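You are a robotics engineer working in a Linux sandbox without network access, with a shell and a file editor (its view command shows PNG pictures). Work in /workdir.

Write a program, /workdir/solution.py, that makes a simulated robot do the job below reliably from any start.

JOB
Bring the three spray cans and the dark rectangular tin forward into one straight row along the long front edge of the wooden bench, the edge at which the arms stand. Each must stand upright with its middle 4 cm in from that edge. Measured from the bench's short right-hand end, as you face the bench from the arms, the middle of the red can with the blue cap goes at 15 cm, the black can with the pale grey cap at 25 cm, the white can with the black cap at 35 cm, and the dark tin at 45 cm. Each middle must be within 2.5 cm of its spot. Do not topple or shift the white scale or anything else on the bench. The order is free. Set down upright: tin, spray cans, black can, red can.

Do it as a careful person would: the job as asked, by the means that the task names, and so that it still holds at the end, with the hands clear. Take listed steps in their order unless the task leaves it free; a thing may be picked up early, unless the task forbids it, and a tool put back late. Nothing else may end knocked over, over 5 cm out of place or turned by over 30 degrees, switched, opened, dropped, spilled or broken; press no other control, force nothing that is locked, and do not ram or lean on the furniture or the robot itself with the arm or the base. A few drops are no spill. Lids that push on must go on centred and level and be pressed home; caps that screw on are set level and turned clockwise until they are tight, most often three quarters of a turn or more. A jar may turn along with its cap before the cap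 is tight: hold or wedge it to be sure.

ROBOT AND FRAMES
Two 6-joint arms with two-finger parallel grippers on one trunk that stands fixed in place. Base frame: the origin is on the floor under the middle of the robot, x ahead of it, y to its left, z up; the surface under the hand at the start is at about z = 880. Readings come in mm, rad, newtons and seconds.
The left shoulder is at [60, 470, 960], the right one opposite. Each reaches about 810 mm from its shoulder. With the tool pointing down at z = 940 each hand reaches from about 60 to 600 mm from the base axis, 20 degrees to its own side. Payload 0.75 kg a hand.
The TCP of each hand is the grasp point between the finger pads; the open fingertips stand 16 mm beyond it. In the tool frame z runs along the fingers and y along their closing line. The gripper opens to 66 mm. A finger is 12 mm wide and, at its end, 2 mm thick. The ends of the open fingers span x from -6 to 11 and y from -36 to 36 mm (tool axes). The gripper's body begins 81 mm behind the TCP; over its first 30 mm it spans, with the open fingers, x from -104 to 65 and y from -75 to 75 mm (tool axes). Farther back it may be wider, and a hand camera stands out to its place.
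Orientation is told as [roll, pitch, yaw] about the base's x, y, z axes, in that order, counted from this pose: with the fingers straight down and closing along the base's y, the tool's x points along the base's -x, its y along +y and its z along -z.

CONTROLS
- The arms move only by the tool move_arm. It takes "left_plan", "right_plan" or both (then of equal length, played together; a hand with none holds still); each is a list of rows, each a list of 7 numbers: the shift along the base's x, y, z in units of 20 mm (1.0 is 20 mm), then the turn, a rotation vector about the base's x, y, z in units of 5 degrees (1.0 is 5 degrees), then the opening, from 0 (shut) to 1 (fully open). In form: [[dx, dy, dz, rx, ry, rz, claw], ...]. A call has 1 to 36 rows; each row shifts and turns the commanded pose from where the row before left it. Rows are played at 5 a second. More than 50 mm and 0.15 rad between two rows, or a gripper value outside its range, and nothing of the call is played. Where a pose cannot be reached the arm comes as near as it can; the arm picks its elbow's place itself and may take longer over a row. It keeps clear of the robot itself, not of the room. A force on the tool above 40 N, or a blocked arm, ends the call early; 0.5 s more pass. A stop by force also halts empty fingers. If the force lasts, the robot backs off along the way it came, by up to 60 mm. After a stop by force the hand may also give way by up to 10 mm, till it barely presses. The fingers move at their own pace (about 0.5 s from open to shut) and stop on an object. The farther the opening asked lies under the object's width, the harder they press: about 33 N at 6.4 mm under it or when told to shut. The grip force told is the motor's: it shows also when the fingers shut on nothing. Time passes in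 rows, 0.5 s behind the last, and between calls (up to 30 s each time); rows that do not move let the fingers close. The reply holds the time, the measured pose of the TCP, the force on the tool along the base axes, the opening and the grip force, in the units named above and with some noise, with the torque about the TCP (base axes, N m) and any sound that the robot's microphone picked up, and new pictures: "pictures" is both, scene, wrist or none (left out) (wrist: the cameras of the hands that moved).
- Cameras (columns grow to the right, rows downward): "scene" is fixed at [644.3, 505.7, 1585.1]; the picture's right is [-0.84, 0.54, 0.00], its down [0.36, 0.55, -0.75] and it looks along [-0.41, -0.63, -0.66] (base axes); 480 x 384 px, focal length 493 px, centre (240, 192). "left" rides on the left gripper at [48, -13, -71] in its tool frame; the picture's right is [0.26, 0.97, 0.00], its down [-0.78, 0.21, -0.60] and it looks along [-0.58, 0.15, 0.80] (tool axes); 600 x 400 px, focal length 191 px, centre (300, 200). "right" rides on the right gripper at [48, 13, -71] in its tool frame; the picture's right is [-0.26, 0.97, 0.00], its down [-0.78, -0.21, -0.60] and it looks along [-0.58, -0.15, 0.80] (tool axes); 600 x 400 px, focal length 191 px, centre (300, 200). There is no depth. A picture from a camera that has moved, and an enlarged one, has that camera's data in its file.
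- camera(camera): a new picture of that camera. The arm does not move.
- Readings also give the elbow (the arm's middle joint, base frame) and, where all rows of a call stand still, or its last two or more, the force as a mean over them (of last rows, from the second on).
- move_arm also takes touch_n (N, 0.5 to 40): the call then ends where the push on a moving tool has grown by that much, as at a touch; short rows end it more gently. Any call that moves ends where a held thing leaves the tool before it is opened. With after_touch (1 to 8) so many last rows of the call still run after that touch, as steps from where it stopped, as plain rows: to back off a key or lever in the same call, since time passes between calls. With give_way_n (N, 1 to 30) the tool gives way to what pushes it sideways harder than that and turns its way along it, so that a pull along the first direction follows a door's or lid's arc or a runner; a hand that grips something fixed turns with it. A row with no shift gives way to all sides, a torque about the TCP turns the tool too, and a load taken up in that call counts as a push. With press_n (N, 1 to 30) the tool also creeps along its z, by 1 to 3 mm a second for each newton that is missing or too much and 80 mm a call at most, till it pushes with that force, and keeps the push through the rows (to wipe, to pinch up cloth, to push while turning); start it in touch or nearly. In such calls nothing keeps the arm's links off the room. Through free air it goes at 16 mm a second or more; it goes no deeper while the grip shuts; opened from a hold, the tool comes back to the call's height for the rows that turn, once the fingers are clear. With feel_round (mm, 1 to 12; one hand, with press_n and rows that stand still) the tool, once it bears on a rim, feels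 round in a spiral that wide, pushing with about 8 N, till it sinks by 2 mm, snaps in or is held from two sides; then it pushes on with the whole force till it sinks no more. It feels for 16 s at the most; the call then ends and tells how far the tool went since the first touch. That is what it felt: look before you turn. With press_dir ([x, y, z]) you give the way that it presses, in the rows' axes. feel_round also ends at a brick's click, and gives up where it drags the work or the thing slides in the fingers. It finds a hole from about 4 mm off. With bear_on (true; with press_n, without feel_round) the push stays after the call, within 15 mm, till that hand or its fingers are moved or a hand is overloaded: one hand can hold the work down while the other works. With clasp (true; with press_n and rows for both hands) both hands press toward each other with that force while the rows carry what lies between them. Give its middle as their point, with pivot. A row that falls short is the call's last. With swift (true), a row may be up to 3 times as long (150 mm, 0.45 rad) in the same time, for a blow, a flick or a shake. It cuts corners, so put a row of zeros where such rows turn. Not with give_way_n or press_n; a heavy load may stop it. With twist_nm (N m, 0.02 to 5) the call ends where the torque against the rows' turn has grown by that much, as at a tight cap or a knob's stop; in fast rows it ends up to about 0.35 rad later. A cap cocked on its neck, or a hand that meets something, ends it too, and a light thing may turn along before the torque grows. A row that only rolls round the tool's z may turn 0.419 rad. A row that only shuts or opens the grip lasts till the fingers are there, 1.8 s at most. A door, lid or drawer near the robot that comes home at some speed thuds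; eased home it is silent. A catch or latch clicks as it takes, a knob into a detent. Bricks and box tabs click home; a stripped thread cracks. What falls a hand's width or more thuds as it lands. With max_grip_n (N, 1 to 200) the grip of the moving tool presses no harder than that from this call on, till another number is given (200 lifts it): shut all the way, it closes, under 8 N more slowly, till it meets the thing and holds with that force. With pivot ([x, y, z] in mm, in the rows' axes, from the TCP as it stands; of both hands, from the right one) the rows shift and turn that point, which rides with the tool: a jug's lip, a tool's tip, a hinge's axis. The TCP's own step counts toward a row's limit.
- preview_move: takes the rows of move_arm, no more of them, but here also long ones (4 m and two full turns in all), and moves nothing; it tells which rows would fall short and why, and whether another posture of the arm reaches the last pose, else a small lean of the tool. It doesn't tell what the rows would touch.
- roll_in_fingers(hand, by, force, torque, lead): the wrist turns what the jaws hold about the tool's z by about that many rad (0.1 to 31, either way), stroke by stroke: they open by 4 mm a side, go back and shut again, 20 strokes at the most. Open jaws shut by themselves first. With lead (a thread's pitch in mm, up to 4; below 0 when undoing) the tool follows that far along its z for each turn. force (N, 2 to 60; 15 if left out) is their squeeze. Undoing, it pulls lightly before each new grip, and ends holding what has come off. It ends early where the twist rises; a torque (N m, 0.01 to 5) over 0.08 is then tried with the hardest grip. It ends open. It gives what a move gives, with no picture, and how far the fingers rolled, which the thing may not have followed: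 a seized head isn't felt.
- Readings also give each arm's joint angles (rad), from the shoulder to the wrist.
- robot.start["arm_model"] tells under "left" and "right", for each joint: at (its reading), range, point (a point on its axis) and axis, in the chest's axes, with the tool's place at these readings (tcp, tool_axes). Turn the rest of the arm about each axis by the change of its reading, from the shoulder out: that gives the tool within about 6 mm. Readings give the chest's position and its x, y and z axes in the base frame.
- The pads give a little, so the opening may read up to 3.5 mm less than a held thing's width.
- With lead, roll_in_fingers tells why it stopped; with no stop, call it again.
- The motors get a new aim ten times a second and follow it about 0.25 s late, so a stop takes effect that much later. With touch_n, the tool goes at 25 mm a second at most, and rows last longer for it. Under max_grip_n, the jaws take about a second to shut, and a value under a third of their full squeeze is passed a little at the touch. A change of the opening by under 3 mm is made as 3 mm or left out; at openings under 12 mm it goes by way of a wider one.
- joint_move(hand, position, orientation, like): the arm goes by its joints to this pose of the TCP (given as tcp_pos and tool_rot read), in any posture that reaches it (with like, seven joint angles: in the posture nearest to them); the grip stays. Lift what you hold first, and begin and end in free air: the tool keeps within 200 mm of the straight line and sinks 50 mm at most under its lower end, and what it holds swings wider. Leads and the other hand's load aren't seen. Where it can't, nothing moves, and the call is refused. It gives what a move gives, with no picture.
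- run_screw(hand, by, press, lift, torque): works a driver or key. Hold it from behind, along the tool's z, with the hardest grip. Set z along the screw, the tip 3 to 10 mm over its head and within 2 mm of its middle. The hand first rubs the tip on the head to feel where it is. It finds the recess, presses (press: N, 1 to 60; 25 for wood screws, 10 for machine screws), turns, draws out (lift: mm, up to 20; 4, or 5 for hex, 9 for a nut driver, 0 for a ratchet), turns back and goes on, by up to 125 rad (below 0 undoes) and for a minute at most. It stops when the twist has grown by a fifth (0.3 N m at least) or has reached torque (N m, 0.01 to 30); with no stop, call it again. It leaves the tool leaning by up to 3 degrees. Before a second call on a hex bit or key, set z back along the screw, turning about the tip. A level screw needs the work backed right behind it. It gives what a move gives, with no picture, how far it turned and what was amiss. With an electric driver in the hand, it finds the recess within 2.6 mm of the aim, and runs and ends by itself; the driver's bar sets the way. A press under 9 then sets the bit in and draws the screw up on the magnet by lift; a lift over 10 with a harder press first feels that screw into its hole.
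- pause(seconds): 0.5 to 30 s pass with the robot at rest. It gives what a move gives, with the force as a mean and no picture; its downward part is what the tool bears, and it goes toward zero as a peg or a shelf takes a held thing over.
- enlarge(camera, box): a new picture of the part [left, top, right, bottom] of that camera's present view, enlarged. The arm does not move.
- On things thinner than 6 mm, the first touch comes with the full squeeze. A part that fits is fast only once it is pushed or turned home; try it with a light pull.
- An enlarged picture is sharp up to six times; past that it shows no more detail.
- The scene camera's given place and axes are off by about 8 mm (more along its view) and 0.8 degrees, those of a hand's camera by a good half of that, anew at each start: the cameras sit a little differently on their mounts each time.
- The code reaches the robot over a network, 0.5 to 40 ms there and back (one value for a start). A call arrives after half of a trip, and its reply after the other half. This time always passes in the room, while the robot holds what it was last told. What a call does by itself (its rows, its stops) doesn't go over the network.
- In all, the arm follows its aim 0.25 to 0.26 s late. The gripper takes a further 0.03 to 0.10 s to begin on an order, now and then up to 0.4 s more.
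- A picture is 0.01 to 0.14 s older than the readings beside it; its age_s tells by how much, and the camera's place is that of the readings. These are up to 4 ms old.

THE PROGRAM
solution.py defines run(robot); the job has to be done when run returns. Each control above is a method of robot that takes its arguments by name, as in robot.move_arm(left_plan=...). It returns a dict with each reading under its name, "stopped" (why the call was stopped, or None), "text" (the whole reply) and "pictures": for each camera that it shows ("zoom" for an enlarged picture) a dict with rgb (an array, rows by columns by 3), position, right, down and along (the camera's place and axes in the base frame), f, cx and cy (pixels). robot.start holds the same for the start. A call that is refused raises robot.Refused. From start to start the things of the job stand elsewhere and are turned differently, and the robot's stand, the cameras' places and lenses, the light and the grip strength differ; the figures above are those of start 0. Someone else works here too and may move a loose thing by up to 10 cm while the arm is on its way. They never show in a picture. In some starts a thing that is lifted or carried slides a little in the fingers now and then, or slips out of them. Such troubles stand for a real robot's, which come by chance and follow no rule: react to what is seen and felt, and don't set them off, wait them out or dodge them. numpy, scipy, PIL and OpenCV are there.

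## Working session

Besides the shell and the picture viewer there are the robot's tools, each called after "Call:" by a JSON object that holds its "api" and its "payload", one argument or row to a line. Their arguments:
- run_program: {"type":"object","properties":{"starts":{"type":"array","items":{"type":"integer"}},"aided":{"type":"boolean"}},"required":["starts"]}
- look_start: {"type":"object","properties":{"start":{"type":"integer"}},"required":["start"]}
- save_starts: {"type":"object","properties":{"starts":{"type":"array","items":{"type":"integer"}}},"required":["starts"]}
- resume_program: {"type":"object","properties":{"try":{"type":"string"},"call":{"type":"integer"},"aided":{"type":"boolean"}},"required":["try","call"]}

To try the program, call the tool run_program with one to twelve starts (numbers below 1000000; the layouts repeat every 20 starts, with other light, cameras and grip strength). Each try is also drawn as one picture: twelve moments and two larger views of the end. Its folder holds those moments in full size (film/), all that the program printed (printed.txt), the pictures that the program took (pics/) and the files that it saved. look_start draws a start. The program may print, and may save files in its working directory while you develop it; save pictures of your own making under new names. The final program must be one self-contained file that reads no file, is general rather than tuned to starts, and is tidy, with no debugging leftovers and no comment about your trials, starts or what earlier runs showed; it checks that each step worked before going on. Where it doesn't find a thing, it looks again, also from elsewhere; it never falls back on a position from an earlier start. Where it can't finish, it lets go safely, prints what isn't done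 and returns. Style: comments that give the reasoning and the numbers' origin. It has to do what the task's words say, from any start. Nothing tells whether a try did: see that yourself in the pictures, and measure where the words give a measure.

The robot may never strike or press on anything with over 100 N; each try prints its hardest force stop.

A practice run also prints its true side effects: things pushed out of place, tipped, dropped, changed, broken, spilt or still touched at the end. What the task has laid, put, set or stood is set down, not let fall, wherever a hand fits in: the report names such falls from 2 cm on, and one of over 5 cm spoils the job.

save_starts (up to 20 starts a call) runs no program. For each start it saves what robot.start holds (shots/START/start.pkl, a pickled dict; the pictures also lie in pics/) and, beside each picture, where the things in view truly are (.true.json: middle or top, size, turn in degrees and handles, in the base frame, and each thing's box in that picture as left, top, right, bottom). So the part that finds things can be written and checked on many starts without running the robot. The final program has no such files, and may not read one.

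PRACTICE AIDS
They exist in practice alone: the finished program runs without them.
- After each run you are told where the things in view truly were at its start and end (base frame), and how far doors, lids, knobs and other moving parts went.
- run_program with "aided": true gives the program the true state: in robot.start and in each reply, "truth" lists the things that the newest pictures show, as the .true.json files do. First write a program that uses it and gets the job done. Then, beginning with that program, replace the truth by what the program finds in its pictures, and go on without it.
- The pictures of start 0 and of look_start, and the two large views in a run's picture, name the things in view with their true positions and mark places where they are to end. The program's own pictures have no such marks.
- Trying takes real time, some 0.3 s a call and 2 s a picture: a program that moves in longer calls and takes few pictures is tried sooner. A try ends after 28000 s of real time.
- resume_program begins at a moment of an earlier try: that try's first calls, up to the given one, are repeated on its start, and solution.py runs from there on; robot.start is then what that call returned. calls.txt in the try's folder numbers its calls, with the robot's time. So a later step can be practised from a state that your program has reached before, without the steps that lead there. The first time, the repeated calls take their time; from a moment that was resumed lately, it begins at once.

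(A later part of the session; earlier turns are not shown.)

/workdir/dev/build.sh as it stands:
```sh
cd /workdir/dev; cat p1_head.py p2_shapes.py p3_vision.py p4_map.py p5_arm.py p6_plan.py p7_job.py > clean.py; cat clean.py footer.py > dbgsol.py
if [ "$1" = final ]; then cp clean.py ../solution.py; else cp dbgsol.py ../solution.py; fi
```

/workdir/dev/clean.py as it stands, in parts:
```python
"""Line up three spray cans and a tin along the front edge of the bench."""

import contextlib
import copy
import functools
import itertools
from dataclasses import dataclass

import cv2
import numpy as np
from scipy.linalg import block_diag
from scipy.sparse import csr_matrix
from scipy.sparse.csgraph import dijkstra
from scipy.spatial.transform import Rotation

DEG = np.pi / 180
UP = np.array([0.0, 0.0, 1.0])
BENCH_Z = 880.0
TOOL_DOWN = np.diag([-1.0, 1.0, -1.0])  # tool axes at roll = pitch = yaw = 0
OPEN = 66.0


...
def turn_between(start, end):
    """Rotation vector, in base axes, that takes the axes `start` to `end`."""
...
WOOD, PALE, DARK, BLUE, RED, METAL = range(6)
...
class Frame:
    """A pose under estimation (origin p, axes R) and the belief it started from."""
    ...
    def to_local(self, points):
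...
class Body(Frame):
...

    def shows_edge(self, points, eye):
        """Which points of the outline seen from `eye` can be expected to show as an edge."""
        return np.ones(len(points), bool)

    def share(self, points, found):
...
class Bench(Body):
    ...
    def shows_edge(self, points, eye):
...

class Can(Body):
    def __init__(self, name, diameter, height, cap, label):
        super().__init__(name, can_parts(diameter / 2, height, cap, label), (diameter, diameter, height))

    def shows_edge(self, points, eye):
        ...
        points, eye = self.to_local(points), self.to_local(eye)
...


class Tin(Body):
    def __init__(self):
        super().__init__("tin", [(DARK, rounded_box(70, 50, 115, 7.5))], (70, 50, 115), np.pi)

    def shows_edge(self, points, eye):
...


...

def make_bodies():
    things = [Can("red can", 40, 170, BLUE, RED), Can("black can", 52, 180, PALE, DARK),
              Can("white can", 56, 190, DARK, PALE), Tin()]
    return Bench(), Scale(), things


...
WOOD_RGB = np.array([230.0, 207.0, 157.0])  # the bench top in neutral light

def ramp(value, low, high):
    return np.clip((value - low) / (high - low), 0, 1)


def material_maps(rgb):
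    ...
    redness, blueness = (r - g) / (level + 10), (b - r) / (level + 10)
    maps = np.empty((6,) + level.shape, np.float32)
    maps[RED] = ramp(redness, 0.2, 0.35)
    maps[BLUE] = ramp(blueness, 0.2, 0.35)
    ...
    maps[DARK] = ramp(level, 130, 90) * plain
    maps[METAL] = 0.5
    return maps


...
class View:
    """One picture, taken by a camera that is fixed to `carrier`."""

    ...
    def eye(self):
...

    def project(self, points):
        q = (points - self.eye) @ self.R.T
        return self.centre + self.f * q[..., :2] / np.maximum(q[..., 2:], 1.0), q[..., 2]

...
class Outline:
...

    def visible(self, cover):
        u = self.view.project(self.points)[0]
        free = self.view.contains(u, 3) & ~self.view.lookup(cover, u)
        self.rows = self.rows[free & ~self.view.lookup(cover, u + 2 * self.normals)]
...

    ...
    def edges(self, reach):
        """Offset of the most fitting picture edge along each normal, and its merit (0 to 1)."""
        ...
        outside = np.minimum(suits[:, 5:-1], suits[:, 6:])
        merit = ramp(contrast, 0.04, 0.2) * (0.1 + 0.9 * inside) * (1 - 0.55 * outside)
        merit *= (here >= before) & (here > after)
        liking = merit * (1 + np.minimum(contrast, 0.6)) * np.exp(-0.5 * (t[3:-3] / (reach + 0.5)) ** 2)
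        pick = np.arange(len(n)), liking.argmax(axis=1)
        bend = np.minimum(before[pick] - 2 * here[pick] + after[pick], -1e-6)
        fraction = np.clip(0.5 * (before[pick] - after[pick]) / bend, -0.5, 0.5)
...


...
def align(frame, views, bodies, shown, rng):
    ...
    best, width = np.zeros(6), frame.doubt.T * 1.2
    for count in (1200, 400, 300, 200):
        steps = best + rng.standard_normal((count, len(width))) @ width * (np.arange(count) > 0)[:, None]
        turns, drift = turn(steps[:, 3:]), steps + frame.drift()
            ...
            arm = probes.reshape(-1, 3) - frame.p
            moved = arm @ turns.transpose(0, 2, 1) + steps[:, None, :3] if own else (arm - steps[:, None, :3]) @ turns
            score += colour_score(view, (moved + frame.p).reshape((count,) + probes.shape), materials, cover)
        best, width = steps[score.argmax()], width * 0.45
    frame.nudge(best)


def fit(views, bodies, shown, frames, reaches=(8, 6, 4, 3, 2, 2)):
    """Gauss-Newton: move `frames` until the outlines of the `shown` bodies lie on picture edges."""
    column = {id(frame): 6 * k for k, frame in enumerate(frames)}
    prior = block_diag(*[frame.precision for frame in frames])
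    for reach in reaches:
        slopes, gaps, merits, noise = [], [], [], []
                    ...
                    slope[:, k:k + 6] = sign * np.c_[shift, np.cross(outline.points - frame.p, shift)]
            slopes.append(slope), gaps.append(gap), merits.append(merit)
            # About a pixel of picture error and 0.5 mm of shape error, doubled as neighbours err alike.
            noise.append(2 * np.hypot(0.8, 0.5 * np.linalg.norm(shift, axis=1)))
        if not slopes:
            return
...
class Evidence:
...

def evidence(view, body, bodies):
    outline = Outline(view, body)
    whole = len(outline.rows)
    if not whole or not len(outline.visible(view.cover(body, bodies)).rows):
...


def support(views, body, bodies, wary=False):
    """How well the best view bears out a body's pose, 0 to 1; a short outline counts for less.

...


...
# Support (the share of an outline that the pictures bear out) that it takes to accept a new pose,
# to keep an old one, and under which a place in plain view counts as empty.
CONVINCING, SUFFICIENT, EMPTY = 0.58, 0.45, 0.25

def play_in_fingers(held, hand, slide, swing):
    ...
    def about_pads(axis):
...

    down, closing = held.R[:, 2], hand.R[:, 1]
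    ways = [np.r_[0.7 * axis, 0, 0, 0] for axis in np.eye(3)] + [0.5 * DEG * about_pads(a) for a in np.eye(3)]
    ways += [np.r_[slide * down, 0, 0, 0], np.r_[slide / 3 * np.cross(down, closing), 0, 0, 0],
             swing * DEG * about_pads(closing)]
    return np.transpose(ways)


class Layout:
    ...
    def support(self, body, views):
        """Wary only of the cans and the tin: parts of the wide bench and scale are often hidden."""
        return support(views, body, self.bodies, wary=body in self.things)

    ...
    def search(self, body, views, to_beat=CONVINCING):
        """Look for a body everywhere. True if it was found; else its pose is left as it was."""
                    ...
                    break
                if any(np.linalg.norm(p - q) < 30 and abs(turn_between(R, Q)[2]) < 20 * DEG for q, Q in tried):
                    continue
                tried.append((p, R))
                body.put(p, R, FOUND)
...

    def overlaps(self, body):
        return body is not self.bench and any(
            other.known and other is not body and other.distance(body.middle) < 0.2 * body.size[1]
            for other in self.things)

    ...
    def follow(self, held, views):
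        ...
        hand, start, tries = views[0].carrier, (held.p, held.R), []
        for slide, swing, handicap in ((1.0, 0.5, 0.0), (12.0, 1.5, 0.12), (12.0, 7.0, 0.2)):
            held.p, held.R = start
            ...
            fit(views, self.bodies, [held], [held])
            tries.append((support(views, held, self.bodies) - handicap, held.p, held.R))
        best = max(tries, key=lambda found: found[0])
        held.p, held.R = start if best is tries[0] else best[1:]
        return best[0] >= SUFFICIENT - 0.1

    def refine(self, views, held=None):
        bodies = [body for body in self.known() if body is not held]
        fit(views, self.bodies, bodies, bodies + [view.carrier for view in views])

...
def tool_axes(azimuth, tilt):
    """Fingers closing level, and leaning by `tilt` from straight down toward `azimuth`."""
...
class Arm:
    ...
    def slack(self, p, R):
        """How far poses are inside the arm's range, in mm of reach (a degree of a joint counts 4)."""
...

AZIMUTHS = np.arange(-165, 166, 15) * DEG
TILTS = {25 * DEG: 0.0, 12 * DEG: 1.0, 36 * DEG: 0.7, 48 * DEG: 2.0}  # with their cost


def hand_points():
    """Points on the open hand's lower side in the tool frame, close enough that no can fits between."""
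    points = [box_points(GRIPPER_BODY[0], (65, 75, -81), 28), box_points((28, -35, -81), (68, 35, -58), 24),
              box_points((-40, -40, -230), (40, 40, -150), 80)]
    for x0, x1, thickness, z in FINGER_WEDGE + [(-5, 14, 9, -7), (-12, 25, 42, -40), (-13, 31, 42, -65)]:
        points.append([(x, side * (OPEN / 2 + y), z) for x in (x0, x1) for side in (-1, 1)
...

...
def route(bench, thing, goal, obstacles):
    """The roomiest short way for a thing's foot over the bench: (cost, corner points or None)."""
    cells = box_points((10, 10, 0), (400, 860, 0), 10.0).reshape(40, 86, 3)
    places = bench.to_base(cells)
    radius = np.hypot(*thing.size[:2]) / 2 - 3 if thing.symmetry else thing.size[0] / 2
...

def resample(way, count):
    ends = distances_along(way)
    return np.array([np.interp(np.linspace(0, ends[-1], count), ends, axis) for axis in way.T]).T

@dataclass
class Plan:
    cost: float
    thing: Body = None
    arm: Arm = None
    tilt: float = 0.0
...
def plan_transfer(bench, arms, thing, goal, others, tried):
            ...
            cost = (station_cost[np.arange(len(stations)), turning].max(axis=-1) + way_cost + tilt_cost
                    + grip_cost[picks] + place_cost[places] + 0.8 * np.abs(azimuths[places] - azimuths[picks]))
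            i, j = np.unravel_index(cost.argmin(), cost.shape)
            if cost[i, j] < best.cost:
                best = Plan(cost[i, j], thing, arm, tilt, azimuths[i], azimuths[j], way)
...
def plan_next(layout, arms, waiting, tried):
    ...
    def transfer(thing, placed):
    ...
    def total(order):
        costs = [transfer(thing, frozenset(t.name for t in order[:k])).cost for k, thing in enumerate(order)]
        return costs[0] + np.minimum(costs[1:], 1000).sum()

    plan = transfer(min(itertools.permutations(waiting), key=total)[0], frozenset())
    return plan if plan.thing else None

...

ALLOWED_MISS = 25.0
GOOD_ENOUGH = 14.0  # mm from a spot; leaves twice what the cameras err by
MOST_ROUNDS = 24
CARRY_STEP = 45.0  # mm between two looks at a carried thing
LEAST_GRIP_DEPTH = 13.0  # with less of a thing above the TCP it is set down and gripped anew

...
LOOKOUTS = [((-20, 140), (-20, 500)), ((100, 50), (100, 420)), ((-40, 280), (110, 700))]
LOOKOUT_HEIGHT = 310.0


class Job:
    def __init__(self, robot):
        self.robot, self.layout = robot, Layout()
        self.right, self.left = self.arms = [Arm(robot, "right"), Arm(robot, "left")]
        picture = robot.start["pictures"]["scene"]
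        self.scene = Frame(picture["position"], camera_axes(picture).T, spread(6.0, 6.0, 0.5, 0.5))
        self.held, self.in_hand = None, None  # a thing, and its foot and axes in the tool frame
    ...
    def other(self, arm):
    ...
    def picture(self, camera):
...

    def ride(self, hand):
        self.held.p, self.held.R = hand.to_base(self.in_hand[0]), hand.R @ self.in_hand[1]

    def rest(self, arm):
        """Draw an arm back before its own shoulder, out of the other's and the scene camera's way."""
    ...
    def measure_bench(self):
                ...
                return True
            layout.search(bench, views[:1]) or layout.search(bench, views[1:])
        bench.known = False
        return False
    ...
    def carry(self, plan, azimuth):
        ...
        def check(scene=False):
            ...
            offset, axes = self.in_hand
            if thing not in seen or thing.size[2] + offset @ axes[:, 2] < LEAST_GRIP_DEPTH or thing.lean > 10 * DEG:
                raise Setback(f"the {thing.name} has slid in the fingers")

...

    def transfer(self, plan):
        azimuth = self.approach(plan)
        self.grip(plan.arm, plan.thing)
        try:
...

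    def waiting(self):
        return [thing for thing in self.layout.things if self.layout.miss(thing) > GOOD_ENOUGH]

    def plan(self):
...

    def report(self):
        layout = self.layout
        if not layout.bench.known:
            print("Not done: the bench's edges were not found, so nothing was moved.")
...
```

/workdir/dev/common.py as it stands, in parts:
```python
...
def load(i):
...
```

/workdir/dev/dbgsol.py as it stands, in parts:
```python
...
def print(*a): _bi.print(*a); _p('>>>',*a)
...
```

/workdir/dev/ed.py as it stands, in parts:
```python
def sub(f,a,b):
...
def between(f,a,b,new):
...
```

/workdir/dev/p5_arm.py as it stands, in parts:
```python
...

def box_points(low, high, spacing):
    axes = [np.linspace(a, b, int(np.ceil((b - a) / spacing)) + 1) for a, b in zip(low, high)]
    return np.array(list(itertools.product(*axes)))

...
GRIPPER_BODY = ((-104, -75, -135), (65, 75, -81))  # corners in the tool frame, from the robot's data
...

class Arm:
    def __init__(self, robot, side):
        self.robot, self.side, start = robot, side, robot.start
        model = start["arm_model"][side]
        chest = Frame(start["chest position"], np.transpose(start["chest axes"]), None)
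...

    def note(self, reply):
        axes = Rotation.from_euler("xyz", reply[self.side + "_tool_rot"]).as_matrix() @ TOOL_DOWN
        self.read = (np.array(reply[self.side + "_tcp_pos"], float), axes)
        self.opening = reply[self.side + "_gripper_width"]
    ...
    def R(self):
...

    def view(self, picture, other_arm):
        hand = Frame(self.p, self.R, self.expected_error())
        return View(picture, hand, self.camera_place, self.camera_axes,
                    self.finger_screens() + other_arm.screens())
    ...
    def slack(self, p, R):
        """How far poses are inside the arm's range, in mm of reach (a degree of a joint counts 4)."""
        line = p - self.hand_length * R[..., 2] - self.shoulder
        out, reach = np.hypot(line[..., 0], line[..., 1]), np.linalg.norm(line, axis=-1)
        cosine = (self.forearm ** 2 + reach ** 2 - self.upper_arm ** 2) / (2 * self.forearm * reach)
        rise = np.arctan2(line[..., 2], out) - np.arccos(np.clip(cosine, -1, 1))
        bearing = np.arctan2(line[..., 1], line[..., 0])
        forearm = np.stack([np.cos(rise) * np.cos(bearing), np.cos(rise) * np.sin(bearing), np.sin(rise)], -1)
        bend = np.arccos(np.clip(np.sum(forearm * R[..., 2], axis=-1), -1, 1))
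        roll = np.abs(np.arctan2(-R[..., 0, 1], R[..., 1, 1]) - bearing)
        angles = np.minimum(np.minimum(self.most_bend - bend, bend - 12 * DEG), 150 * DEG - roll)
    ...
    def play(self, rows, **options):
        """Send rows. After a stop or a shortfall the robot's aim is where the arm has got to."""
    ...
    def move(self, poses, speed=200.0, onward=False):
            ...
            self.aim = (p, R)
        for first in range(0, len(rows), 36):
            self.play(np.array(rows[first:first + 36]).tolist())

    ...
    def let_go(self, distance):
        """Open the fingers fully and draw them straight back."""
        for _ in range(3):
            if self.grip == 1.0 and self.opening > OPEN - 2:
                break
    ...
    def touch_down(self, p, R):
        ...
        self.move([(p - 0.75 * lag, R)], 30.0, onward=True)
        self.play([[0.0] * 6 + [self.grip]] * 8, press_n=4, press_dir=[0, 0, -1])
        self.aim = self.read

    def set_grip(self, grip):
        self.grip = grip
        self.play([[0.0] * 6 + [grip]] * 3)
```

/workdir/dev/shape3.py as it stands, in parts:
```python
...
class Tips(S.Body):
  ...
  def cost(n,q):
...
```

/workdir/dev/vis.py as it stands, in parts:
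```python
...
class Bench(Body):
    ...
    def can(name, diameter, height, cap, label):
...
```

```bash
cd /workdir/dev; mkdir -p bak2; cp p?_*.py footer.py bak2/; sh build.sh; cp clean.py bak2/clean_before.py; cat ed.py; cat > tidy1.py <<'EOF'
from ed import *
# ---- head
sub('p1_head.py','"""Line up three spray cans and a tin along the front edge of the bench."""',
'''"""Line up three spray cans and a tin along the front edge of the bench.

The arms' readings are some degrees and millimetres off, more than the 5 mm that the open fingers
leave on each side of the widest can. So the cameras lead:

1. The shapes of the bench, the scale and the four things are fitted to the edges in the pictures.
   The cameras' errors are unknowns of the same fit, so each look also tells where a hand truly is.
2. A planner picks the next thing, the hand, the side to come from, and a way across the bench
   that keeps clear of everything else.
3. The hand grips the thing by its top, carries it just above the bench, lowers it until it bears,
   and lets go. Each step is checked with a new picture and with the fingers' opening.
4. Where a check fails, what is held is set down and the job goes on with a new look and a new plan.
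   It ends with a survey of the row, and with the arms drawn back.

Lengths are in mm, angles in rad. A pose is an origin p and axes R in the base frame.
"""''')
sub('p1_head.py','BENCH_Z = 880.0\n',"BENCH_Z = 880.0  # the top's height, from the robot's data\n")
sub('p1_head.py','OPEN = 66.0\n',"OPEN = 66.0  # the gripper's full opening\n")
# ---- shapes
sub('p2_shapes.py','''    def shows_edge(self, points, eye):
        x, y, _ = self.to_local(points).T
''','''    def shows_edge(self, points, eye):
        """Only the two edges that the spots are measured from, short of the board at the back."""
        x, y, _ = self.to_local(points).T
''')
sub('p2_shapes.py','''class Can(Body):
    def __init__''','''class Can(Body):
    """A spray can, told from the others by its size and the colours of its cap and label."""

    def __init__''')
sub('p2_shapes.py','''class Tin(Body):
    def __init__''','''class Tin(Body):
    """The dark tin. Its 70 mm length is more than the fingers span, its 50 mm width is not."""

    def __init__''')
sub('p2_shapes.py','''def make_bodies():
''','''def make_bodies():
    """What stands in the room, with the cans' diameters and heights; no place is known yet."""
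''')
# ---- vision
sub('p3_vision.py','''def ramp(value, low, high):
''','''def ramp(value, low, high):
    """0 at `low`, 1 at `high`, and level beyond them."""
''')
sub('p3_vision.py','''    maps = np.empty((6,) + level.shape, np.float32)
''','''    # The ramps lie between the materials: the wood has a yellow of 0.26 and a redness of 0.1
    # (from WOOD_RGB), white has neither, and black stays under half of the wood's level.
    maps = np.empty((6,) + level.shape, np.float32)
''')
sub('p3_vision.py','''    maps[METAL] = 0.5
''','''    maps[METAL] = 0.5  # it may show any colour
''')
sub('p3_vision.py','''    """One picture, taken by a camera that is fixed to `carrier`."""''',
 '''    """One picture by a camera fixed to `carrier`; `screens` are parts of the robot that block it."""''')
sub('p3_vision.py','''    def project(self, points):
''','''    def project(self, points):
        """Pixels and depths of points in the base frame."""
''')
sub('p3_vision.py','''    def visible(self, cover):
''','''    def visible(self, cover):
        """Drop the points that are covered or outside the picture."""
''')
sub('p3_vision.py','''        merit = ramp(contrast, 0.04, 0.2) * (0.1 + 0.9 * inside) * (1 - 0.55 * outside)
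''','''        # A good edge is stronger than the grain (about 4 %) and has the material on its inside only.
        merit = ramp(contrast, 0.04, 0.2) * (0.1 + 0.9 * inside) * (1 - 0.55 * outside)
''')
sub('p3_vision.py','''        bend = np.minimum(before[pick]''','''        # A parabola through three slopes places the edge between the pixels.
        bend = np.minimum(before[pick]''')
sub('p3_vision.py','''    for count in (1200, 400, 300, 200):
''','''    for count in (1200, 400, 300, 200):  # each round searches about half as wide round the best so far
''')
sub('p3_vision.py','''            moved = arm @ turns.transpose(0, 2, 1) + steps[:, None, :3] if own else (arm - steps[:, None, :3]) @ turns
''','''            if own:
                moved = arm @ turns.transpose(0, 2, 1) + steps[:, None, :3]
            else:  # moving the camera is moving the bodies the other way
                moved = (arm - steps[:, None, :3]) @ turns
''')
sub('p3_vision.py','''    """Gauss-Newton: move `frames` until the outlines of the `shown` bodies lie on picture edges."""''',
'''    """Gauss-Newton: move `frames` until the outlines of the `shown` bodies lie on picture edges.

    Each round looks for edges within its `reach` (pixels); those that disagree lose their weight.
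    """''')
sub('p3_vision.py','''            slopes.append(slope), gaps.append(gap), merits.append(merit)
''','''            slopes.append(slope)
            gaps.append(gap)
            merits.append(merit)
''')
sub('p3_vision.py','''def evidence(view, body, bodies):
''','''def evidence(view, body, bodies):
    """What one view says of a body's pose; an edge fits within 1.2 pixels and 0.5 mm."""
''')
sub('p3_vision.py','def support(views, body, bodies, wary=False):','def borne_out(views, body, bodies, wary=False):')
sub('p4_map.py','return support(views, body, self.bodies, wary=body in self.things)','return borne_out(views, body, self.bodies, wary=body in self.things)')
sub('p4_map.py','tries.append((support(views, held, self.bodies)','tries.append((borne_out(views, held, self.bodies)')
sub('p4_map.py','''        """Wary only of the cans and the tin: parts of the wide bench and scale are often hidden."""''',
'''        """For a body at rest. Not wary of the bench and the scale, as they are often partly hidden."""''')
sub('p4_map.py','''# to keep an old one, and under which a place in plain view counts as empty.
''','''# to keep an old one, and under which a place in plain view counts as empty. A right pose gets
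# about 0.8, as gloss and shadows take the rest; a wrong one picks up chance edges only.
''')
sub('p4_map.py','''                if any(np.linalg.norm(p - q) < 30 and abs(turn_between(R, Q)[2]) < 20 * DEG for q, Q in tried):
''','''                if any(np.linalg.norm(p - q) < 30 and abs(turn_between(R, Q)[2]) < 20 * DEG
                       for q, Q in tried):
''')
sub('p4_map.py','''    def overlaps(self, body):
''','''    def overlaps(self, body):
        """Two things cannot stand in one place, so such a fit has taken one for the other."""
''')
sub('p4_map.py','''        for slide, swing, handicap in ((1.0''','''        # Three guesses: it sits fast, it has slid, it has slid and swung.
        for slide, swing, handicap in ((1.0''')
sub('p4_map.py','''        return best[0] >= SUFFICIENT - 0.1
''','''        return best[0] >= SUFFICIENT - 0.1  # the fingers shade a part of it
''')
sub('p4_map.py','''    def refine(self, views, held=None):
''','''    def refine(self, views, held=None):
        """Fit the bodies at rest and the cameras together."""
''')
sub('p4_map.py','''    down, closing = held.R[:, 2], hand.R[:, 1]
    ways = [np.r_[0.7 * axis, 0, 0, 0] for axis in np.eye(3)] + [0.5 * DEG * about_pads(a) for a in np.eye(3)]
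''','''    down, closing = held.R[:, 2], hand.R[:, 1]
    # The pads' give allows a little in every direction, too.
    ways = [np.r_[0.7 * axis, 0, 0, 0] for axis in np.eye(3)]
    ways += [0.5 * DEG * about_pads(axis) for axis in np.eye(3)]
''')
# ---- arm
sub('p5_arm.py','''def box_points(low, high, spacing):
''','''def box_points(low, high, spacing):
    """A grid of points that fills a box, no more than `spacing` apart."""
''')
sub('p5_arm.py','''class Arm:
    def __init__''','''class Arm:
    """One arm: what it reads, what it was last told (its aim), and where it truly is (p, R)."""

    def __init__''')
sub('p5_arm.py','''    def note(self, reply):
''','''    def note(self, reply):
        """Take over the readings of a reply."""
''')
sub('p5_arm.py','''    def view(self, picture, other_arm):
''','''    def view(self, picture, other_arm):
        """A picture from this hand's camera; its carrier is the hand, whose pose is yet to be fitted."""
''')
sub('p5_arm.py','''        """How far poses are inside the arm's range, in mm of reach (a degree of a joint counts 4)."""''',
'''        """How far poses are inside the arm's range, in mm of reach (a degree of a joint counts 4).

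        The wrist is also kept 12 degrees from straight and 60 mm from the upright through the
        shoulder, where small moves of the tool would take large swings of the joints.
        """''')
sub('p5_arm.py','''        forearm = np.stack([np.cos(rise) * np.cos(bearing), np.cos(rise) * np.sin(bearing), np.sin(rise)], -1)
''','''        forearm = np.stack([np.cos(rise) * np.cos(bearing), np.cos(rise) * np.sin(bearing),
                            np.sin(rise)], axis=-1)
''')
sub('p5_arm.py','''        for first in range(0, len(rows), 36):
''','''        for first in range(0, len(rows), 36):  # the most rows of one call
''')
sub('p5_arm.py','''        self.play([[0.0] * 6 + [self.grip]] * 8, press_n=4''','''        # 4 N is enough to feel the bench, and too little to push the thing up between the pads.
        self.play([[0.0] * 6 + [self.grip]] * 8, press_n=4''')
sub('p5_arm.py','''    def set_grip(self, grip):
''','''    def set_grip(self, grip):
        """The fingers need about 0.5 s, which is three rows."""
''')
# ---- plan
sub('p6_plan.py','''AZIMUTHS = np.arange(-165, 166, 15) * DEG
TILTS = {25 * DEG: 0.0, 12 * DEG: 1.0, 36 * DEG: 0.7, 48 * DEG: 2.0}  # with their cost
''','''AZIMUTHS = np.arange(-165, 166, 15) * DEG
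# Leans of the fingers from straight down, with their cost. With 25 degrees the wrist has room to
# bend at the height of the caps, and the wide gripper body still passes over the neighbours.
TILTS = {25 * DEG: 0.0, 12 * DEG: 1.0, 36 * DEG: 0.7, 48 * DEG: 2.0}
''')
sub('p6_plan.py','''    points = [box_points(GRIPPER_BODY[0], (65, 75, -81), 28), box_points((28, -35, -81), (68, 35, -58), 24),
              box_points((-40, -40, -230), (40, 40, -150), 80)]
''','''    points = [box_points(*GRIPPER_BODY, 28),
              box_points((28, -35, -81), (68, 35, -58), 24),  # the camera
              box_points((-40, -40, -230), (40, 40, -150), 80)]  # the wrist
''')
sub('p6_plan.py','''    """Points on the open hand's lower side in the tool frame, close enough that no can fits between."""''',
'''    """Points on the open hand in the tool frame, close enough that no can fits between."""''')
sub('p6_plan.py','''    cells = box_points((10, 10, 0), (400, 860, 0), 10.0).reshape(40, 86, 3)
''','''    cells = box_points((10, 10, 0), (400, 860, 0), 10.0).reshape(40, 86, 3)  # the top within reach
''')
sub('p6_plan.py','''def resample(way, count):
''','''def resample(way, count):
    """Evenly spaced points along a way, its ends included."""
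''')
sub('p6_plan.py','''class Plan:
    cost: float''','''class Plan:
    """One transfer. The cost weighs crowding, lack of reach and the length of the way."""

    cost: float''')
sub('p6_plan.py','''                    + grip_cost[picks] + place_cost[places] + 0.8 * np.abs(azimuths[places] - azimuths[picks]))
''','''                    + grip_cost[picks] + place_cost[places]
                    + 0.8 * np.abs(azimuths[places] - azimuths[picks]))
''')
sub('p6_plan.py','''        costs = [transfer(thing, frozenset(t.name for t in order[:k])).cost for k, thing in enumerate(order)]
        return costs[0] + np.minimum(costs[1:], 1000).sum()
''','''        costs = [transfer(thing, frozenset(t.name for t in order[:k])).cost
                 for k, thing in enumerate(order)]
        # A later step without a plan must not hold up a first one that has a plan.
        return costs[0] + np.minimum(costs[1:], 1000).sum()
''')
# ---- job
sub('p7_job.py','''ALLOWED_MISS = 25.0
GOOD_ENOUGH = 14.0  # mm from a spot; leaves twice what the cameras err by
MOST_ROUNDS = 24
CARRY_STEP = 45.0  # mm between two looks at a carried thing
''','''ALLOWED_MISS = 25.0  # the job's limit for the distance from a spot
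GOOD_ENOUGH = 14.0  # leaves twice what the cameras err by
MOST_ROUNDS = 24  # six attempts for each thing
CARRY_STEP = 45.0  # the way between two looks at a carried thing, about its own width
''')
sub('p7_job.py','''LOOKOUT_HEIGHT = 310.0
''','''LOOKOUT_HEIGHT = 310.0  # 120 mm above the tallest can
''')
sub('p7_job.py','''class Job:
    def __init__(self, robot):
''','''class Job:
    """The two arms, the layout, and the steps that bring the things onto their spots."""

    def __init__(self, robot):
''')
sub('p7_job.py','''        self.scene = Frame(picture["position"]''','''        # The scene camera's told pose is off by about 8 mm and 0.8 degrees in all.
        self.scene = Frame(picture["position"]''')
sub('p7_job.py','''    def ride(self, hand):
''','''    def ride(self, hand):
        """Let the held thing go along with the hand."""
''')
sub('p7_job.py','''            layout.search(bench, views[:1]) or layout.search(bench, views[1:])
''','''            if not layout.search(bench, views[:1]):
                layout.search(bench, views[1:])
''')
sub('p7_job.py','''            if thing not in seen or thing.size[2] + offset @ axes[:, 2] < LEAST_GRIP_DEPTH or thing.lean > 10 * DEG:
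''','''            depth = thing.size[2] + offset @ axes[:, 2]
            if thing not in seen or depth < LEAST_GRIP_DEPTH or thing.lean > 10 * DEG:
''')
sub('p7_job.py','''        for _ in range(3):
            if np.linalg.norm((arm.to_base''','''        for _ in range(3):  # the friction may have left the foot short of the way's end
            if np.linalg.norm((arm.to_base''')
sub('p7_job.py','''    def transfer(self, plan):
''','''    def transfer(self, plan):
        """Once gripped, the thing is always set down again, at the goal or where a check failed."""
''')
sub('p7_job.py','''    def waiting(self):
''','''    # -- the whole --

    def waiting(self):
        """The things that are not known to stand on their spots."""
''')
sub('p7_job.py','''    def report(self):
''','''    def report(self):
        """Print, for each thing, what the last looks say of it."""
''')
EOF
python tidy1.py; sed -i 's/support(views,/borne_out(views,/g' footer.py; grep -n "GRIPPER_BODY" p*.py; head -c 200 p4_map.py | cat -A | head -4; head -c 200 p2_shapes.py | cat -A | head -4
```

```text
def sub(f,a,b):
    f='/workdir/dev/'+f; s=open(f).read(); assert s.count(a)==1,(f,a,s.count(a)); open(f,'w').write(s.replace(a,b))
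def between(f,a,b,new):
    f='/workdir/dev/'+f; s=open(f).read(); assert s.count(a)==1,(f,a,s.count(a)); i=s.index(a); j=s.index(b,i+1) if b else len(s); open(f,'w').write(s[:i]+new+s[j:])
p5_arm.py:33:GRIPPER_BODY = ((-104, -75, -135), (65, 75, -81))  # corners in the tool frame, from the robot's data
p5_arm.py:97:                + [self.to_base(box_points(*GRIPPER_BODY, 200))] + self.finger_screens())
p6_plan.py:21:    points = [box_points(*GRIPPER_BODY, 28),
$
# ---------------------------------------------------------------------------$
# The layout: what stands where.$
# ---------------------------------------------------------------------------$
$
# ---------------------------------------------------------------------------$
# Shapes. Every body is a few convex parts, each of one material.$
# -----------------------------------------------------
```

```bash
cd /workdir/dev; cat > build.sh <<'EOF'
cd /workdir/dev
python - <<'PY'
parts=['p1_head.py','p2_shapes.py','p3_vision.py','p4_map.py','p5_arm.py','p6_plan.py','p7_job.py']
open('clean.py','w').write('\n\n\n'.join(open(p).read().strip('\n') for p in parts)+'\n')
PY
cat clean.py footer.py > dbgsol.py
if [ "$1" = final ]; then cp clean.py ../solution.py; else cp dbgsol.py ../solution.py; fi
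EOF
sh build.sh final; awk 'length>110{print FILENAME": "FNR": "length}' ../solution.py; wc -l ../solution.py
python - <<'EOF'
import ast,difflib
def norm(f):
    t=ast.parse(open(f).read())
    for n in ast.walk(t):
        if isinstance(n,(ast.Module,ast.FunctionDef,ast.ClassDef)) and n.body and isinstance(n.body[0],ast.Expr) and isinstance(getattr(n.body[0],'value',None),ast.Constant): n.body=n.body[1:] or [ast.Pass()]
    return ast.unparse(t).split('\n')
for l in difflib.unified_diff(norm('bak2/clean_before.py'),norm('../solution.py'),lineterm='',n=0):
    if not l.startswith('@@'): print(l[:200])
# unused names
import re
s=open('../solution.py').read()
t=ast.parse(s)
names=set()
for n in ast.walk(t):
    if isinstance(n,(ast.FunctionDef,ast.ClassDef)): names.add(n.name)
    if isinstance(n,ast.Name) and isinstance(n.ctx,ast.Store): names.add(n.id)
    if isinstance(n,ast.Attribute) and isinstance(n.ctx,ast.Store): names.add(n.attr)
    if isinstance(n,ast.alias): names.add(n.asname or n.name)
code='\n'.join(norm('../solution.py'))
print('used once:',[n for n in names if len(re.findall(r'\b'+n+r'\b',code))<2])
EOF
python -m pyflakes ../solution.py 2>&1 | head; grep -h "LOOK" ../runs/012*/*/dbg.txt 2>/dev/null | head -3; ls ../runs | tail -3; ls ../runs/012* | head
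```

```text
1420 ../solution.py
--- 
+++ 
-            moved = arm @ turns.transpose(0, 2, 1) + steps[:, None, :3] if own else (arm - steps[:, None, :3]) @ turns
+            if own:
+                moved = arm @ turns.transpose(0, 2, 1) + steps[:, None, :3]
+            else:
+                moved = (arm - steps[:, None, :3]) @ turns
-            (slopes.append(slope), gaps.append(gap), merits.append(merit))
+            slopes.append(slope)
+            gaps.append(gap)
+            merits.append(merit)
-def support(views, body, bodies, wary=False):
+def borne_out(views, body, bodies, wary=False):
-    ways = [np.r_[0.7 * axis, 0, 0, 0] for axis in np.eye(3)] + [0.5 * DEG * about_pads(a) for a in np.eye(3)]
+    ways = [np.r_[0.7 * axis, 0, 0, 0] for axis in np.eye(3)]
+    ways += [0.5 * DEG * about_pads(axis) for axis in np.eye(3)]
-        return support(views, body, self.bodies, wary=body in self.things)
+        return borne_out(views, body, self.bodies, wary=body in self.things)
-            tries.append((support(views, held, self.bodies) - handicap, held.p, held.R))
+            tries.append((borne_out(views, held, self.bodies) - handicap, held.p, held.R))
-        forearm = np.stack([np.cos(rise) * np.cos(bearing), np.cos(rise) * np.sin(bearing), np.sin(rise)], -1)
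+        forearm = np.stack([np.cos(rise) * np.cos(bearing), np.cos(rise) * np.sin(bearing), np.sin(rise)], axis=-1)
-    points = [box_points(GRIPPER_BODY[0], (65, 75, -81), 28), box_points((28, -35, -81), (68, 35, -58), 24), box_points((-40, -40, -230), (40, 40, -150), 80)]
+    points = [box_points(*GRIPPER_BODY, 28), box_points((28, -35, -81), (68, 35, -58), 24), box_points((-40, -40, -230), (40, 40, -150), 80)]
-            layout.search(bench, views[:1]) or layout.search(bench, views[1:])
+            if not layout.search(bench, views[:1]):
+                layout.search(bench, views[1:])
-            if thing not in seen or thing.size[2] + offset @ axes[:, 2] < LEAST_GRIP_DEPTH or thing.lean > 10 * DEG:
+            depth = thing.size[2] + offset @ axes[:, 2]
+            if thing not in seen or depth < LEAST_GRIP_DEPTH or thing.lean > 10 * DEG:
used once: ['run']
python3.13: No module named pyflakes
012_start478
012_start5001
012_start73108
../runs/012_start220:
calls.txt
dbg.txt
film
film.png
log.pkl
pics
printed.txt
solution.py
states.pkl
```

```bash
cd /workdir/dev; python - <<'EOF'
import re,glob,numpy as np,pickle
v=[]
for f in glob.glob('../runs/012_*/dbg.txt'):
    for l in open(f):
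        if 'LOOK' in l and ' 3v ' in l:
            v+= [float(x) for x in re.findall(r'(?:red|bla|whi|tin) (\d\.\d\d)',l)]
print('support in surveys',np.percentile(v,[5,25,50,75,95]))
import clean as C
class R: start=pickle.load(open(glob.glob('../shots/0/start.pkl')[0],'rb'))
a=C.Arm(R,'right')
print('bend limit',np.degrees(a.most_bend))
for tilt in (0,12,25,36):
    out=[]
    for p in ([350,-200,1045],[450,-100,1045],[550,-100,1045],[350,-200,1135],[550,-100,1135]):
        p=np.array(p,float); az=np.arctan2(*(p-a.shoulder)[1::-1])
        out.append(round(float(a.slack(p,C.tool_axes(az,tilt*C.DEG)))))
    print(tilt,out)
EOF
rm -rf /workdir/__pycache__; grep -n -i "truth\|debug\|start [0-9]\|trial\|open(" /workdir/solution.py
```

```text
support in surveys [0.635 0.7   0.73  0.76  0.81 ]
bend limit 125.99972168501448
0 [118, -3, -71, 60, -114]
12 [154, 36, -32, 93, -76]
25 [182, 80, 13, 133, -32]
36 [123, 119, 51, 169, 6]
```

```bash
cd /workdir/dev; python - <<'EOF'
from ed import *
sub('p4_map.py','# about 0.8, as gloss','# about 0.75, as gloss')
sub('p6_plan.py','''# Leans of the fingers from straight down, with their cost. With 25 degrees the wrist has room to
# bend at the height of the caps, and the wide gripper body still passes over the neighbours.
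''','''# Leans of the fingers from straight down, with their cost. At the height of the caps, a lean of
# 25 degrees adds about 80 mm of reach, and the wide gripper body still passes over the neighbours.
''')
EOF
sh build.sh final; cd ..; python -B -c "import solution; print('ok')"; rm -rf __pycache__; tail -5 solution.py
```

```text
ok

def run(robot):
    job = Job(robot)
    job.work()
    job.report()
```

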